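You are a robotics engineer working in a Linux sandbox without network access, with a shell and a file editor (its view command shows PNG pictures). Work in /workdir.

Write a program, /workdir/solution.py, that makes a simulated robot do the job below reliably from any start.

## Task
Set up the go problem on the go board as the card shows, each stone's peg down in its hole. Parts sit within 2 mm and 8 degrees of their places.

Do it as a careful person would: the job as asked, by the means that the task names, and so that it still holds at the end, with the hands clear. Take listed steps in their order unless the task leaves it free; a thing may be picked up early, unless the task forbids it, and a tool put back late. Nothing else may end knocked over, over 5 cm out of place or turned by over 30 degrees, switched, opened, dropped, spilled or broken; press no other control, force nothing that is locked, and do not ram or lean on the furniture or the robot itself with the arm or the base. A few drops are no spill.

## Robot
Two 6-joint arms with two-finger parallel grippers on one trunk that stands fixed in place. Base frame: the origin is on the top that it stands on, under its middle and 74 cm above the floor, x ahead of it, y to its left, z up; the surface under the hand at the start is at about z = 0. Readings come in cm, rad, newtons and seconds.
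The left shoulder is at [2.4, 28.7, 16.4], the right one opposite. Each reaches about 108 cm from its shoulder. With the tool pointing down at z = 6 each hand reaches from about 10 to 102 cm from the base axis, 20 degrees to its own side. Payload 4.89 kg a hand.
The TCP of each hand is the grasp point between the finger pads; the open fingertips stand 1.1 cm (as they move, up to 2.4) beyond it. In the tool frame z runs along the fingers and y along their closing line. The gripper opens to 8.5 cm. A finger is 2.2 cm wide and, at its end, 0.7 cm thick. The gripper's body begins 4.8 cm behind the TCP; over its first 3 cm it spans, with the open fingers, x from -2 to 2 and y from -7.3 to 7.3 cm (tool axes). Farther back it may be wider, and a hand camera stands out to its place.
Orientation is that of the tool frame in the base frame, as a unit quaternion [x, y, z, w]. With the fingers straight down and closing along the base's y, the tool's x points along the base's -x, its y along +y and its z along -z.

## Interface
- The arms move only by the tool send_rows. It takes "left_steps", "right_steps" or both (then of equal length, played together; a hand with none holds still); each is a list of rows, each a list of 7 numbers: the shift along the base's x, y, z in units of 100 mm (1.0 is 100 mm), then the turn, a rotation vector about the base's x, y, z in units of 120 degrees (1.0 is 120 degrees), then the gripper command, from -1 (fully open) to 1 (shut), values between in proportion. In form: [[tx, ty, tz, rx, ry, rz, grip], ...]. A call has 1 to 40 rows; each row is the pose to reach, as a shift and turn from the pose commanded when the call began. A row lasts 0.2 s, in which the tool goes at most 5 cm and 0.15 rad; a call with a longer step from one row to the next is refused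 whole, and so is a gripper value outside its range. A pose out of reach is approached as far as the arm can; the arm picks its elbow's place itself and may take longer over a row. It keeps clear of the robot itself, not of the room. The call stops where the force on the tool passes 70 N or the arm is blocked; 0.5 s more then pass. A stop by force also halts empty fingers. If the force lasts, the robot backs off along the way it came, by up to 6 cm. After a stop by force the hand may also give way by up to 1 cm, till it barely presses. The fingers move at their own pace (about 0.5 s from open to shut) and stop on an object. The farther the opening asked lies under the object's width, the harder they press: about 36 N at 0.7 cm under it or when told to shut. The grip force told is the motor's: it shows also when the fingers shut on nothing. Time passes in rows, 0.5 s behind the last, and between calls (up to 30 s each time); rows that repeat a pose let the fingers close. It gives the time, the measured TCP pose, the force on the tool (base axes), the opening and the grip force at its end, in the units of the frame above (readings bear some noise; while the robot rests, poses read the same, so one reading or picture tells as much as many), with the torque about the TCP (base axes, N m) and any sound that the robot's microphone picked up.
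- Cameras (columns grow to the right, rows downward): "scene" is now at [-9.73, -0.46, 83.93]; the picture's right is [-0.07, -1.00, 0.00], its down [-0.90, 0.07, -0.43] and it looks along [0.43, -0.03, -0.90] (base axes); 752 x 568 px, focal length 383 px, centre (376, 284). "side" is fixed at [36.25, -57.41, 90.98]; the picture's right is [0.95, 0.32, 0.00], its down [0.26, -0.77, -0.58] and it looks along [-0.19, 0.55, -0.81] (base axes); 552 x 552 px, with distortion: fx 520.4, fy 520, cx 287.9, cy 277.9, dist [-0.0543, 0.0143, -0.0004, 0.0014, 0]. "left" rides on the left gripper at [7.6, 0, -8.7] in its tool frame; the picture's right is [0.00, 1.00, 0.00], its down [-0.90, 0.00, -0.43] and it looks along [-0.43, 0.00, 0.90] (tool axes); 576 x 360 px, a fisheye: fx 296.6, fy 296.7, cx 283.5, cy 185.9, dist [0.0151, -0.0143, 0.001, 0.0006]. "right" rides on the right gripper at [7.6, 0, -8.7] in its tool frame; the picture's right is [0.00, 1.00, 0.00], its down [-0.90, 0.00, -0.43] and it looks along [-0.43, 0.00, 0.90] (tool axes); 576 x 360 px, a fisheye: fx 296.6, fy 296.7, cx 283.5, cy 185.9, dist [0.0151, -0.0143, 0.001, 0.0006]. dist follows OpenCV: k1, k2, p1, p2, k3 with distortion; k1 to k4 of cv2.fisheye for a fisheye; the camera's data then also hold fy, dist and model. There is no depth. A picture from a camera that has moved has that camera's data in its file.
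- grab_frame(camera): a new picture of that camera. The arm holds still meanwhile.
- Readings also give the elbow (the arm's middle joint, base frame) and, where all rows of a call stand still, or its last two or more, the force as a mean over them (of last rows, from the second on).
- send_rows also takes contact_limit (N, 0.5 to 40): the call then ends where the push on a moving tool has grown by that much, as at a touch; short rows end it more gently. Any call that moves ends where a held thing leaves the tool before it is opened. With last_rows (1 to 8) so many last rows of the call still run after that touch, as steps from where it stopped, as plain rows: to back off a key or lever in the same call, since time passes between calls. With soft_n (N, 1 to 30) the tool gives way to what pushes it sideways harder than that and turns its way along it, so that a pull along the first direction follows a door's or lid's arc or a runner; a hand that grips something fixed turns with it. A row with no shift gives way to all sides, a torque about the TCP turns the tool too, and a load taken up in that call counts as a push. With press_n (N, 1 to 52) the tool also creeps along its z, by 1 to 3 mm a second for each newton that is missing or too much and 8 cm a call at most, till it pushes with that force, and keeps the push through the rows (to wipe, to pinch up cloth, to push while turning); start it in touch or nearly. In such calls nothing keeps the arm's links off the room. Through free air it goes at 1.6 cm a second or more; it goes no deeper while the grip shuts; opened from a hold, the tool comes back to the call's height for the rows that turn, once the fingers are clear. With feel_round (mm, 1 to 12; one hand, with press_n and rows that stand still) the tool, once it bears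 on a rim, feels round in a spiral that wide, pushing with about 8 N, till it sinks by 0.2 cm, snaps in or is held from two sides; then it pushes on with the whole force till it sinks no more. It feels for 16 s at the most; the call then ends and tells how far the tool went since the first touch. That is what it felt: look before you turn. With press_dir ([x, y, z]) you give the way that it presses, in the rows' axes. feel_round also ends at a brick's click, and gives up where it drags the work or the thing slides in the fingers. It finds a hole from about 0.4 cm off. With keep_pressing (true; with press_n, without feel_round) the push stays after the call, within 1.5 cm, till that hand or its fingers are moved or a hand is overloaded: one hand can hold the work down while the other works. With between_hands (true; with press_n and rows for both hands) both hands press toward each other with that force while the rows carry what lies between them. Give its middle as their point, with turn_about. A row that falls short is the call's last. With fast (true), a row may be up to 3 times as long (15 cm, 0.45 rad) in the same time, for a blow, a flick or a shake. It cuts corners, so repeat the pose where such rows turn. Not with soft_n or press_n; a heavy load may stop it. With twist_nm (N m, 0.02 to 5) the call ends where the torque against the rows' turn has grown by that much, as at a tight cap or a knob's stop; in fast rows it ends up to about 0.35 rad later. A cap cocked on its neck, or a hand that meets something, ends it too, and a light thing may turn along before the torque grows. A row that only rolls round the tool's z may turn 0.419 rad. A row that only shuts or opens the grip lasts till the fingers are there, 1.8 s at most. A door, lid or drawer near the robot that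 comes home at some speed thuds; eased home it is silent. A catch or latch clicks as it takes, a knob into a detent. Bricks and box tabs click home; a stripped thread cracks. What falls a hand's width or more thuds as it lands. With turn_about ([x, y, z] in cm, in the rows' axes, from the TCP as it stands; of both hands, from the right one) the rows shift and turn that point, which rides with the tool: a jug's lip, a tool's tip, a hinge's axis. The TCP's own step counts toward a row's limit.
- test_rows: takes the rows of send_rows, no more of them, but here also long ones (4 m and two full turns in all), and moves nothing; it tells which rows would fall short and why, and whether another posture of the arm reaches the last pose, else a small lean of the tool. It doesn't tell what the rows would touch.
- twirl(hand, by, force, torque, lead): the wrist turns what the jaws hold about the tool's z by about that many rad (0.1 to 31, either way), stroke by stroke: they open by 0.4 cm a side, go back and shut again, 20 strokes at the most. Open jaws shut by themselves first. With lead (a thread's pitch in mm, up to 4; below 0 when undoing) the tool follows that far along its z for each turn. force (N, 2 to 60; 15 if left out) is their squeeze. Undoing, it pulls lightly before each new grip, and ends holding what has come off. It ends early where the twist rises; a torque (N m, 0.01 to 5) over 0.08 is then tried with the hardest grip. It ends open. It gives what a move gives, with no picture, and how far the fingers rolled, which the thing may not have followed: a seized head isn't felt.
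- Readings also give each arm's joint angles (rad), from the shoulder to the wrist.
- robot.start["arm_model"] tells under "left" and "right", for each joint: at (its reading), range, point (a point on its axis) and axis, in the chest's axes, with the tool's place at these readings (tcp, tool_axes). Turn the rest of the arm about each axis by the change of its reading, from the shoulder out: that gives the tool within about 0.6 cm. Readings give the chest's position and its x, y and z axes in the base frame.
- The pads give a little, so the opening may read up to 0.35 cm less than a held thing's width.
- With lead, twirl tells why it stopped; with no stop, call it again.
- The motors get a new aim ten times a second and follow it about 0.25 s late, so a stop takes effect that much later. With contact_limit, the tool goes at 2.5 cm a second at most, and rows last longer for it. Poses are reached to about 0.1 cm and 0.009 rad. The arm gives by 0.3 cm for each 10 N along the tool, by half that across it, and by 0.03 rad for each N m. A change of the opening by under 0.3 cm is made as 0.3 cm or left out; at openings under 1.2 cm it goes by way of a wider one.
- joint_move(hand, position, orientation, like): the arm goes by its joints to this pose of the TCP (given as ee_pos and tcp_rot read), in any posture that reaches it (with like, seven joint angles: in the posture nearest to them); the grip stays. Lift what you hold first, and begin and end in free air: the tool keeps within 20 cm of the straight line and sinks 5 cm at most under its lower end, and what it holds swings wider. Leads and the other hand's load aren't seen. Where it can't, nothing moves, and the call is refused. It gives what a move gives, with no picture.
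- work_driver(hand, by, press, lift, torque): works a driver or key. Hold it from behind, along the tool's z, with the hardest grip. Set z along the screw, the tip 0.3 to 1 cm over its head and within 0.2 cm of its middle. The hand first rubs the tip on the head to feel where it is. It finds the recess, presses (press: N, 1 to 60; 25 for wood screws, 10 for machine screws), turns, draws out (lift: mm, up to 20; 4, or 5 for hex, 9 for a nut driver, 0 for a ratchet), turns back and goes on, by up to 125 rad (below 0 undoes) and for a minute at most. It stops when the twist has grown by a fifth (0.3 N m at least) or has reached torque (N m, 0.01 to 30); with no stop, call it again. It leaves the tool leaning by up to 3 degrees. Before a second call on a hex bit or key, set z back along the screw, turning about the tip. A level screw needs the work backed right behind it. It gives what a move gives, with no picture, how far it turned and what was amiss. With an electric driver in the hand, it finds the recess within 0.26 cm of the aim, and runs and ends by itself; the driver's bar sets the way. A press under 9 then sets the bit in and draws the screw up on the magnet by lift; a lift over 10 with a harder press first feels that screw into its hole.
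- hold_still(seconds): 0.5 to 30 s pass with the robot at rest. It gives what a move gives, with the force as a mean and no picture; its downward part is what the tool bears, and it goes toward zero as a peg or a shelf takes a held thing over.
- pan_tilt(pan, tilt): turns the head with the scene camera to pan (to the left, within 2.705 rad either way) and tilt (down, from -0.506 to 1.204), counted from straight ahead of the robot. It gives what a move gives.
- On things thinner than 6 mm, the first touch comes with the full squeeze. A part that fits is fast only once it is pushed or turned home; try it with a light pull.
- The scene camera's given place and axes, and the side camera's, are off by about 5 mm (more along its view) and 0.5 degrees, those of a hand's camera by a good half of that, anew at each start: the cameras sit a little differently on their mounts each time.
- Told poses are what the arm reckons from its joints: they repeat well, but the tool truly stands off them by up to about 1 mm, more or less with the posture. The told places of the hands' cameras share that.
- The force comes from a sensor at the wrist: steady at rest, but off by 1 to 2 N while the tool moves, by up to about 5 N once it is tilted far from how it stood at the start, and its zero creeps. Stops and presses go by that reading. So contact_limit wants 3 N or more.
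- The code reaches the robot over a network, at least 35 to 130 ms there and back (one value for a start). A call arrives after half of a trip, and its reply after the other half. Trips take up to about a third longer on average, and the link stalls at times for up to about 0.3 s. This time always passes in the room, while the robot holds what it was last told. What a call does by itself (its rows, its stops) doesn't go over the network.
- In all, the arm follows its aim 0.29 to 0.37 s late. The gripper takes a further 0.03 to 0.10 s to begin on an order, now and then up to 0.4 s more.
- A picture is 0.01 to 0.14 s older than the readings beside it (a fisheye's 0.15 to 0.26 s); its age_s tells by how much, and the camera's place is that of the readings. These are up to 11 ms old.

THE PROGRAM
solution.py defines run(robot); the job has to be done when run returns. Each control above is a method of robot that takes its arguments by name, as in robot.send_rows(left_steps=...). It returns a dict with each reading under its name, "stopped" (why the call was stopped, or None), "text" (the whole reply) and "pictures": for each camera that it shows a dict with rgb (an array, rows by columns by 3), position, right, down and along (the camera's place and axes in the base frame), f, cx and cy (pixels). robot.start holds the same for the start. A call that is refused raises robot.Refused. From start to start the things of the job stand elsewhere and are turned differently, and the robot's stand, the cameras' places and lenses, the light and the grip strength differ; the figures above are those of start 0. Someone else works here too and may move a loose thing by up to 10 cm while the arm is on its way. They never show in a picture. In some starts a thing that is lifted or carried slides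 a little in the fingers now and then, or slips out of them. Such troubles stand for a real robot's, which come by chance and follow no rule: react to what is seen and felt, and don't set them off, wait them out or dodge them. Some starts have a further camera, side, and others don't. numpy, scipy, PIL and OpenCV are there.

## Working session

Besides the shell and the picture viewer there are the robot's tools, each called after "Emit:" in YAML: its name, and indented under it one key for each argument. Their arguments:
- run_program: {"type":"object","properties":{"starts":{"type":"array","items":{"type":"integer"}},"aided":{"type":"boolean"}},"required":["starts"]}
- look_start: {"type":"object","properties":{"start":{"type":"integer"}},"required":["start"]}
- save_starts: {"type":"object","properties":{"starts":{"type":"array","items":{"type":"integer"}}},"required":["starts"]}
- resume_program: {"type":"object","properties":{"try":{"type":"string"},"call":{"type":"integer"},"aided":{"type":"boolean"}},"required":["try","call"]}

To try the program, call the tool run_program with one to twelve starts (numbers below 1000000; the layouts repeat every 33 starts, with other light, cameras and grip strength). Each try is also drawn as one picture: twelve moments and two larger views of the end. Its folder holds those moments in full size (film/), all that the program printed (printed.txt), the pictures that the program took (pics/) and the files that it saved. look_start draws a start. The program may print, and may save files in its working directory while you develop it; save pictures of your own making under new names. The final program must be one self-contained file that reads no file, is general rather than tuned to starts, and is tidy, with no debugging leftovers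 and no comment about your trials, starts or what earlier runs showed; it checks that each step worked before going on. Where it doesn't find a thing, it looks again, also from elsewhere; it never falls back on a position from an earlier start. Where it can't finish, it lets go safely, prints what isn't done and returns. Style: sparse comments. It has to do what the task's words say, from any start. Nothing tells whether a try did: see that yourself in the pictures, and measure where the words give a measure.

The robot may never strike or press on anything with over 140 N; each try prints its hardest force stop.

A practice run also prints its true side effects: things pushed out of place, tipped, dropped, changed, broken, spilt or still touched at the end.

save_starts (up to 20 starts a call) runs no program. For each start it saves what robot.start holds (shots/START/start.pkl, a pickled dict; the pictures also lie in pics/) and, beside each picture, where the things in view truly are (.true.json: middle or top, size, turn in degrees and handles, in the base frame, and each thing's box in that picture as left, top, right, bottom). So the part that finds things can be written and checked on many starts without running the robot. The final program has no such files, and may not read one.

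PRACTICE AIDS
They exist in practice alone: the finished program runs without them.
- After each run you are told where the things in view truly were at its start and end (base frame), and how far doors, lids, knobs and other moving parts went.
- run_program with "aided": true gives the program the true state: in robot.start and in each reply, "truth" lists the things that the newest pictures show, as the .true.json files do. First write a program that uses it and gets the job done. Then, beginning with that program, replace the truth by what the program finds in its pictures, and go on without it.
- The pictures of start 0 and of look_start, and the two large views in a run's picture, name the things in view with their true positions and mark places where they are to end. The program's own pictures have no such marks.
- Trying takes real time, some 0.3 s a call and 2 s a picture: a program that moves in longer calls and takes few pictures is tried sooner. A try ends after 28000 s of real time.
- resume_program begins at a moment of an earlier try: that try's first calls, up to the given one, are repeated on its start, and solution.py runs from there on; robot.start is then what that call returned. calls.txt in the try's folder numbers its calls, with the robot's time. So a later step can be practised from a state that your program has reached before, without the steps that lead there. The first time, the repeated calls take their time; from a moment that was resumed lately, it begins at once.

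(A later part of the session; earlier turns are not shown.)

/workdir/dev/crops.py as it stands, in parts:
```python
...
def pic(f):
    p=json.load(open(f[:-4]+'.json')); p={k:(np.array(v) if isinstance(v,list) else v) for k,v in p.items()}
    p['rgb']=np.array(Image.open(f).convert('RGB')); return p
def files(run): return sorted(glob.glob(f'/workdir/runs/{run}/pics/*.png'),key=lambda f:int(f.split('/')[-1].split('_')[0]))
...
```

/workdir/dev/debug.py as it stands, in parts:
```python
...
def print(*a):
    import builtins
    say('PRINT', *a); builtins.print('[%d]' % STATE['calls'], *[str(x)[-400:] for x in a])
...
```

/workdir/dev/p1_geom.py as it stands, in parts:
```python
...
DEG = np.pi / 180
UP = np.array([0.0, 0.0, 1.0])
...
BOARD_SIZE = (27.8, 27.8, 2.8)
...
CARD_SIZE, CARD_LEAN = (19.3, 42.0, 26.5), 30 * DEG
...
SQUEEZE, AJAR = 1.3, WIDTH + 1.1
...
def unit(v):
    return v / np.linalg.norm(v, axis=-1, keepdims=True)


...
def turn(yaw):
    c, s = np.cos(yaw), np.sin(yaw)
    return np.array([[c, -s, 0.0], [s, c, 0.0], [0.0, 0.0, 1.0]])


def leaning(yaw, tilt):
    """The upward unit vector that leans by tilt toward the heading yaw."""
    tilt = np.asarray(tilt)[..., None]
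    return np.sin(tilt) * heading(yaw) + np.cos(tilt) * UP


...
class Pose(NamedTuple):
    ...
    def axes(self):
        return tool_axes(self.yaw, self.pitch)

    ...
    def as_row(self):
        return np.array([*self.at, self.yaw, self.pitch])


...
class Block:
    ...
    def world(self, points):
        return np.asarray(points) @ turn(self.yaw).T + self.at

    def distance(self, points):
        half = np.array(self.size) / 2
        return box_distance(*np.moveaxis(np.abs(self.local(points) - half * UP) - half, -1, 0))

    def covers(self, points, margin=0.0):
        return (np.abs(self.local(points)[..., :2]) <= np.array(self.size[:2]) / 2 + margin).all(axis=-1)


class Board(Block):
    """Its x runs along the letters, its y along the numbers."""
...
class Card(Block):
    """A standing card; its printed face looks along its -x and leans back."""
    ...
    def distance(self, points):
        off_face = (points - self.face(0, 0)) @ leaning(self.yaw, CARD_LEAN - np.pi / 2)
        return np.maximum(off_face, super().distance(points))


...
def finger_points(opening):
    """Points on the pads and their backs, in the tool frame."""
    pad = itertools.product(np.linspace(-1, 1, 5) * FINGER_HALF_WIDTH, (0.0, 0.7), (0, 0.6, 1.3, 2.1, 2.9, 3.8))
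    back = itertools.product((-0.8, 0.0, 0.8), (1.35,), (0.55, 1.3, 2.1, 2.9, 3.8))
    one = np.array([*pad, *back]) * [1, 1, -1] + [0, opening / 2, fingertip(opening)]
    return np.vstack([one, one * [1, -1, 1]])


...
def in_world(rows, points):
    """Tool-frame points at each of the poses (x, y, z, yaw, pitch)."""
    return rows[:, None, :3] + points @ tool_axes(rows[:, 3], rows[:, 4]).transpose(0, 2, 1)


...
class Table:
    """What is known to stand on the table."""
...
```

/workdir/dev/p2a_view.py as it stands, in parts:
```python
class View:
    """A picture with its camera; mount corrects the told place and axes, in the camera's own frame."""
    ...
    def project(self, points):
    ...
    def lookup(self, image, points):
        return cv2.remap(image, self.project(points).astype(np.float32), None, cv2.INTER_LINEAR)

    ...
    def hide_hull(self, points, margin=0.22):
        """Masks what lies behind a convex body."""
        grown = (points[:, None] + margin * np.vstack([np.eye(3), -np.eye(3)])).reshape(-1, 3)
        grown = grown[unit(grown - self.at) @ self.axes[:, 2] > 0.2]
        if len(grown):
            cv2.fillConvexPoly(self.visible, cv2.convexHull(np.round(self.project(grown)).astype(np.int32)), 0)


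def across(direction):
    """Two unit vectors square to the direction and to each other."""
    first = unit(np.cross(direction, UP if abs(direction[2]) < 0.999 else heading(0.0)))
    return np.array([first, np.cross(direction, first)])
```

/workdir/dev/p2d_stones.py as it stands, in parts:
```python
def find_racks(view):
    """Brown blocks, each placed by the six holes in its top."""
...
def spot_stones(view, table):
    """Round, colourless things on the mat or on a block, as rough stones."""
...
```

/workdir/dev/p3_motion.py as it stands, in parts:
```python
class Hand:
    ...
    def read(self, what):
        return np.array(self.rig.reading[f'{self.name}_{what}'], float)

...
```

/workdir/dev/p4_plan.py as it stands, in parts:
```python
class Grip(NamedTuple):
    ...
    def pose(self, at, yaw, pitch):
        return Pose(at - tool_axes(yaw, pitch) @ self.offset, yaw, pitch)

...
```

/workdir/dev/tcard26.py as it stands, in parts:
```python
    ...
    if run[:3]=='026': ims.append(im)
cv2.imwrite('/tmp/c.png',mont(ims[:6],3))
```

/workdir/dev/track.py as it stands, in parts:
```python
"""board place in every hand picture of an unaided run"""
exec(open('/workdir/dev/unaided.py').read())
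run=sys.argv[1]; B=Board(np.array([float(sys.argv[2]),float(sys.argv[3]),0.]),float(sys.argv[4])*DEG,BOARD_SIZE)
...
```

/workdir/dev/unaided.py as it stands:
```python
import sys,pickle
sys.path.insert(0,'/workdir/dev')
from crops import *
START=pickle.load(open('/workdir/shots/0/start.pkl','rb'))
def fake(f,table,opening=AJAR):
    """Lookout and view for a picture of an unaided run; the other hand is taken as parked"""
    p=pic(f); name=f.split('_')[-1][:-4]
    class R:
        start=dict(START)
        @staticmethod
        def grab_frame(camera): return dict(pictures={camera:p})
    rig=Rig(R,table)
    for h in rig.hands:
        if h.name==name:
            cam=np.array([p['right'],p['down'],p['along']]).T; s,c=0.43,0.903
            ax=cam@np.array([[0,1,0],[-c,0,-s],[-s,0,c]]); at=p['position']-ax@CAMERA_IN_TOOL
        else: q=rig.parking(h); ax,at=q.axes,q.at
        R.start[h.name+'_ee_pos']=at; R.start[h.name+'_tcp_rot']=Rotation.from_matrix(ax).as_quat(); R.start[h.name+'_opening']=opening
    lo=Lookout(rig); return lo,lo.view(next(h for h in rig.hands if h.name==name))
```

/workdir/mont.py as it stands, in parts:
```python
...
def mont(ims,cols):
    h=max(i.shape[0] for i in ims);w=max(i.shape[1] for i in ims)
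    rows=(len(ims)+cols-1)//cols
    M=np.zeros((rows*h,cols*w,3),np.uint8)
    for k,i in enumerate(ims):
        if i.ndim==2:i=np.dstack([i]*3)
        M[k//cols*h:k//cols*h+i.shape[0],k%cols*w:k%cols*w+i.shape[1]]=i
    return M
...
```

View /workdir/runs/028_start6855/film.png

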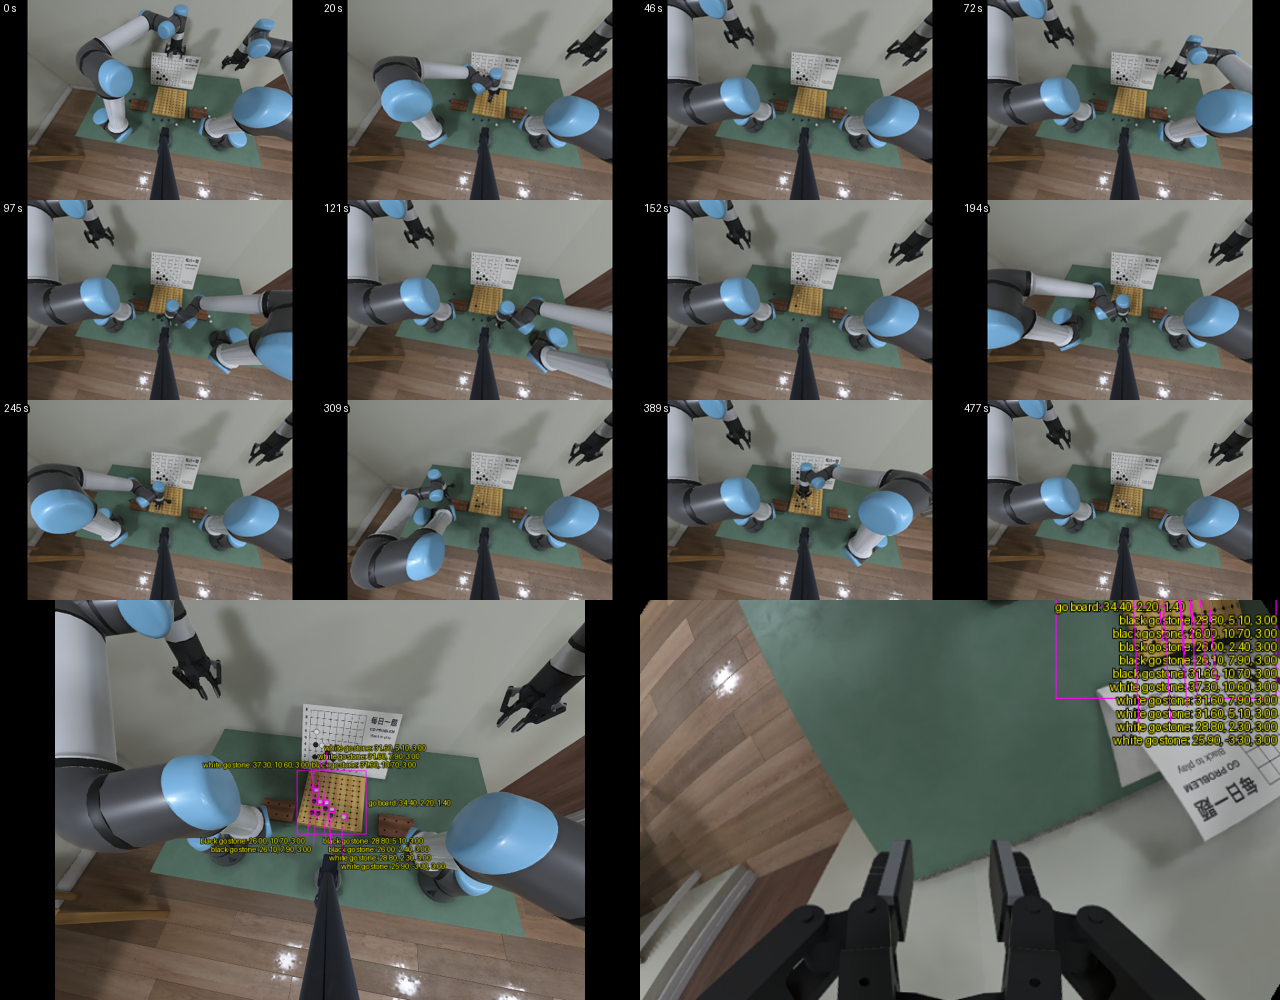

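```bash
cd /workdir && cat > /tmp/q.py <<'E'
exec(open('/workdir/dev/unaided.py').read())
old=Board(np.array([33.1,-1.4,0.]),-92*DEG,BOARD_SIZE); new=Board(np.array([34.4,2.2,0.]),-90*DEG,BOARD_SIZE)
ims=[]
for f in files('028_start6855'):
    n=int(f.split('/')[-1].split('_')[0])
    if not 75<=n<=102: continue
    T=Table(); lo,v=fake(f,T); h=lo.rig.hands[1]
    im=v.picture['rgb'][:,:,::-1].copy()
    for B,c in ((old,(0,0,255)),(new,(255,255,0))):
        t=np.linspace(-1,1,60)
        for k in range(4):
            P=B.world(np.stack([t,np.ones(60),0*t],-1)@turn(k*np.pi/2)*13.9+2.8*UP)
            for p in v.project(P): cv2.circle(im,tuple(np.round(p).astype(int).tolist()),1,c,-1)
    pts=in_world(h.pose.as_row()[None],finger_points(AJAR))[0]
    cv2.putText(im,'%d tip gap %.1f'%(n,old.distance(pts).min()),(5,20),0,.6,(0,255,255),2); ims.append(im)
cv2.imwrite('/tmp/c.png',mont(ims,3))
E
python3 /tmp/q.py; sed -n 60,95p runs/028_start6855/calls.txt | tr '\n' ';'
```

```text
60 68.5 s send_rows;61 68.6 s grab_frame;62 69.1 s test_rows;63 72.1 s send_rows;64 72.2 s grab_frame;65 73.9 s send_rows;66 74.0 s test_rows;67 77.0 s send_rows;68 77.1 s grab_frame;69 77.5 s test_rows;70 81.5 s send_rows;71 81.6 s grab_frame;72 82.6 s test_rows;73 87.3 s send_rows;74 90.3 s send_rows;75 90.4 s grab_frame;76 91.9 s test_rows;77 93.1 s send_rows;78 93.2 s test_rows;79 93.3 s grab_frame;80 94.6 s send_rows;81 96.8 s send_rows;82 98.5 s send_rows;83 100.1 s send_rows;84 100.2 s test_rows;85 102.2 s send_rows;86 102.3 s grab_frame;87 102.7 s test_rows;88 104.9 s send_rows;89 105.0 s grab_frame;90 105.3 s test_rows;91 107.9 s send_rows;92 108.0 s grab_frame;93 108.5 s test_rows;94 110.5 s send_rows;95 110.7 s test_rows;
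```

View /tmp/c.png

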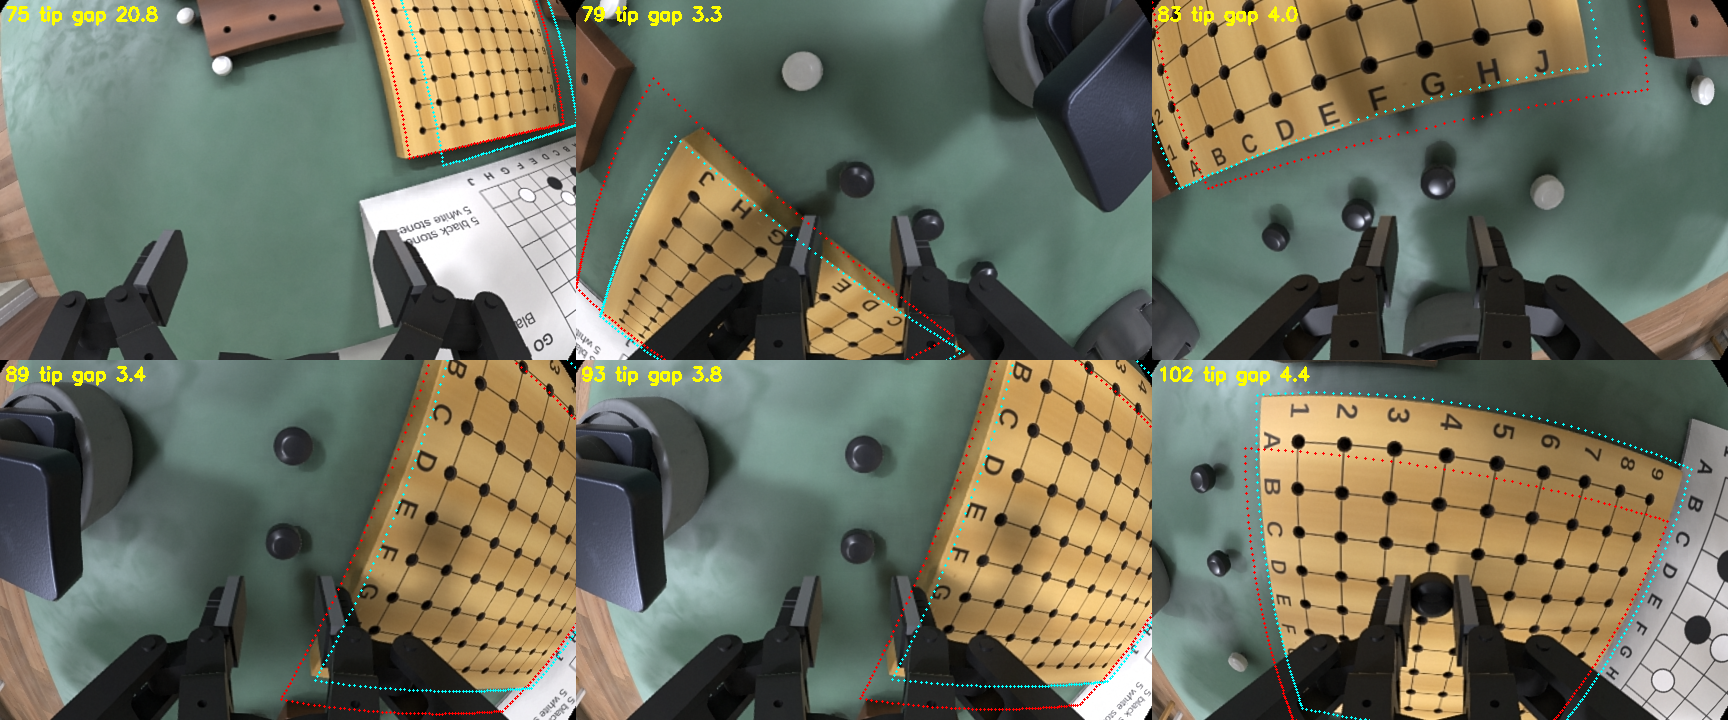

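```bash
cd /workdir && cat > dev/ghosts.py <<'E'
"""sightings in an unaided run that are on the mat and not at a stone's first place: run, board x y yaw, card x y yaw, stone xy..."""
exec(open('/workdir/dev/unaided.py').read())
run=sys.argv[1]; n=[float(x) for x in sys.argv[2:]]
T=Table(); T.board=Board(np.array([n[0],n[1],0.]),n[2]*DEG,BOARD_SIZE); T.card=Card(np.array([n[3],n[4],0.]),(n[5]+90)*DEG,CARD_SIZE)
P=np.reshape(n[6:],(-1,2)); ims=[]; out=[]
for f in files(run):
    if 'scene' in f or 'side' in f or '/000_' in f: continue
    lo,v=fake(f,T)
    if v.axes[0,2]>0.85: continue
    v.hide_hull(T.card.face_points,0.6)
    for rack in find_racks(v): T.racks=[rack]+[o for o in T.racks if np.linalg.norm(o.at-rack.at)>12]
    for s in spot_stones(v,T):
        if np.linalg.norm(P-s.at[:2],axis=1).min()<1.8: continue
        if T.board.covers(s.at) and s.floor: continue
        if np.linalg.norm(s.at-v.at)<13: continue
        t=np.arange(-60,61)*0.08
        Q=s.at+np.stack(np.meshgrid(t,t),-1)@across(unit(s.at-v.at))
        im=cv2.resize(v.lookup(v.picture['rgb'],Q)[:,:,::-1].copy(),None,fx=1.3,fy=1.3)
        cv2.putText(im,f.split('/')[-1][:-4],(2,12),0,.42,(0,0,255),1); cv2.putText(im,'%.1f %.1f %s'%(*s.at[:2],s.colour[0]),(2,150),0,.42,(0,255,255),1); ims.append(im)
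print(run,len(ims))
if ims: cv2.imwrite(f'/tmp/g_{run[-4:]}.png',mont(ims,11))
E
python3 dev/ghosts.py 028_start6682 32.9 5.9 -94 59.5 0.8 -90 21.1 42.9 32.1 28.7 32.5 34.5 16.8 29.9 18.4 37.2 21.4 -33.2 18.6 -27.2 35.9 -15.9 14 -7.2 19.8 -12.7 &
python3 dev/ghosts.py 028_start6716 34 -3.8 -88 60 -8.7 -89 22.3 33.5 33.6 13.8 13.1 16.9 30 34.4 14.8 4.4 31.5 -38.9 14.4 -5.9 18.2 -34.7 36.4 -34.5 38.1 -27.7 &
python3 dev/ghosts.py 028_start6750 29.2 -3.8 -89 56.5 -8.7 -89 39.9 13.5 18.7 30.7 37.9 23.6 17.9 19.6 32.5 32.1 38.3 -25.8 18.2 -23.3 15.5 -32.2 37.5 -43.6 28.1 -36.9 & wait
python3 -c "
import cv2,glob,numpy as np
ims=[cv2.imread(f) for f in sorted(glob.glob('/tmp/g_6*.png'))]
cv2.imwrite('/tmp/c.png',np.vstack([np.pad(i,((0,8),(0,0),(0,0))) for i in ims]))"
```

```text
028_start6716 5
028_start6682 9
028_start6750 15
```

View /tmp/c.png

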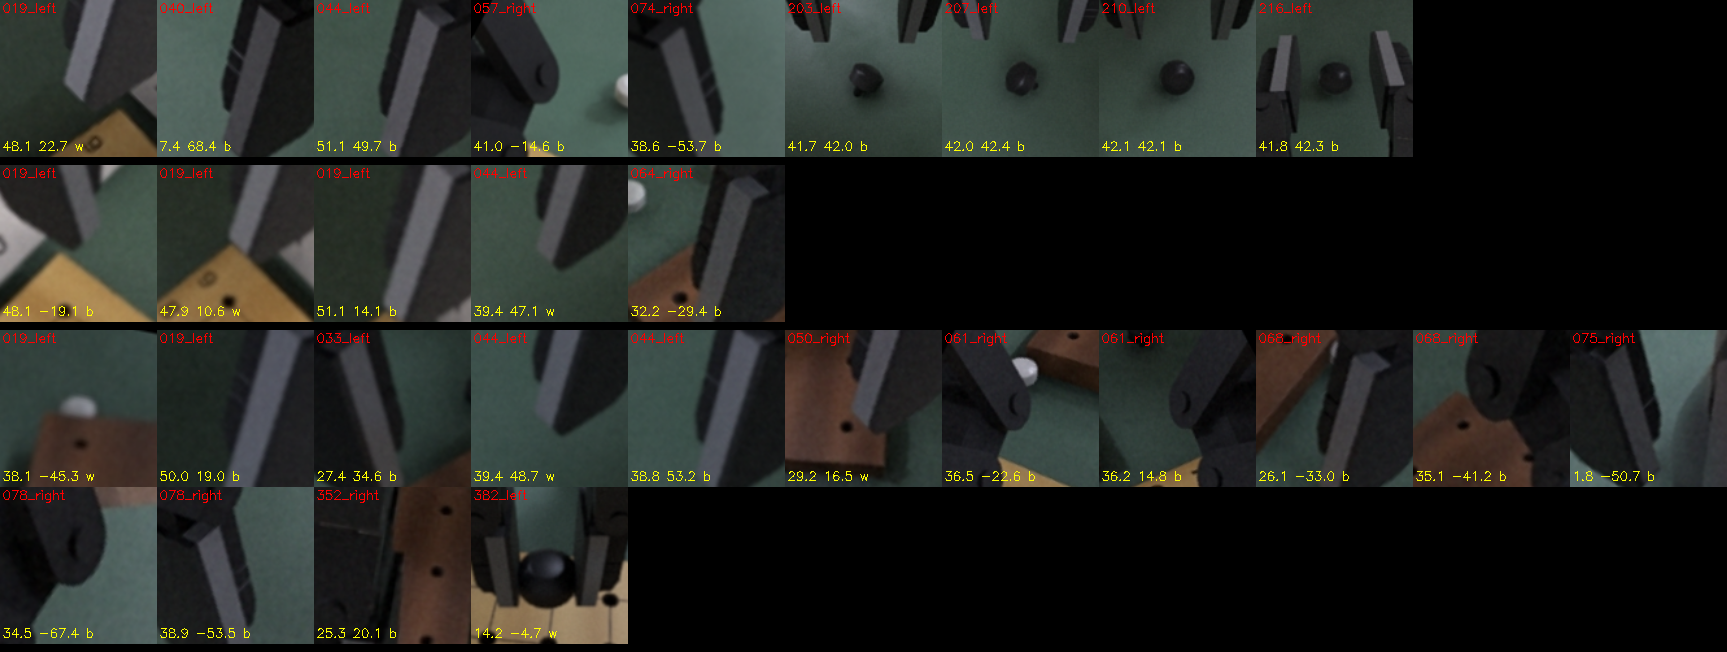

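```bash
cd /workdir && cat > dev/retries.py <<'E'
"""for unaided runs: the spot aimed at before each recovery, in the pictures that show it"""
exec(open('/workdir/dev/unaided.py').read())
rows=[]
for run in sys.argv[1:]:
    fs=[f for f in files(run) if 'scene' not in f and 'side' not in f and '/000_' not in f]
    V=[View(pic(f)) for f in fs]
    def aimed(v,d,b):
        ax=v.axes@np.array([[0,1,0],[-.903,0,-.43],[-.43,0,.903]]); return v.at+ax@(d*leaning(np.pi,b*DEG))
    for k in range(20,len(V)-1):
        if abs(aimed(V[k],30,12)[2])<0.4 and abs(aimed(V[k+1],38,12)[2])<0.5 and V[k].at[2]>24:
            at=aimed(V[k-1],17.5,24)
            if not (0.4<at[2]<1.8 or 3<at[2]<4.3): print(run,fs[k].split('/')[-1],'not after a close look',at); continue
            print(run,fs[k].split('/')[-1],at); ims=[]
            for f,v in list(zip(fs,V))[:k+1]:
                px=v.project(at); d=np.linalg.norm(v.at-at)
                if (at-v.at)@v.axes[:,2]<0 or not(10<px[0]<566 and 10<px[1]<350) or unit(v.at-at)[2]<0.62: continue
                t=np.arange(-60,61)*0.08
                Q=at+np.stack(np.meshgrid(t,t),-1)@across(unit(at-v.at))
                im=cv2.resize(v.lookup(v.picture['rgb'],Q)[:,:,::-1].copy(),None,fx=1.1,fy=1.1)
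                cv2.putText(im,run[-4:]+' '+f.split('/')[-1][:5],(2,12),0,.42,(0,0,255),1); cv2.putText(im,'%.0f %.0f d%.0f'%(*at[:2],d),(2,128),0,.42,(0,255,255),1); ims.append(im)
            ims=ims[-13:]; rows+=ims+[np.zeros_like(ims[0])]*(13-len(ims))
cv2.imwrite('/tmp/c.png',mont(rows,13))
E
python3 dev/retries.py 028_start6682 028_start6716 028_start6750 028_start6855 028_start6903 028_start6962
```

```text
028_start6682 169_left.png [23.33 20.58  3.84]
028_start6682 288_left.png [24.41 20.12  3.92]
028_start6682 376_left.png [21.63 20.48  3.87]
028_start6716 127_left.png [22.92  9.01  3.87]
028_start6716 298_left.png [25.94  9.66  3.69]
028_start6716 390_left.png [24.77  9.23  3.82]
028_start6750 266_left.png [21.96  9.87  3.85]
028_start6750 394_left.png [29.81  9.86  3.91]
028_start6855 392_left.png [30.08 16.26  3.7 ]
028_start6903 387_left.png [26.89 20.35  3.72]
028_start6962 167_left.png [38.05 25.11  0.97]
```

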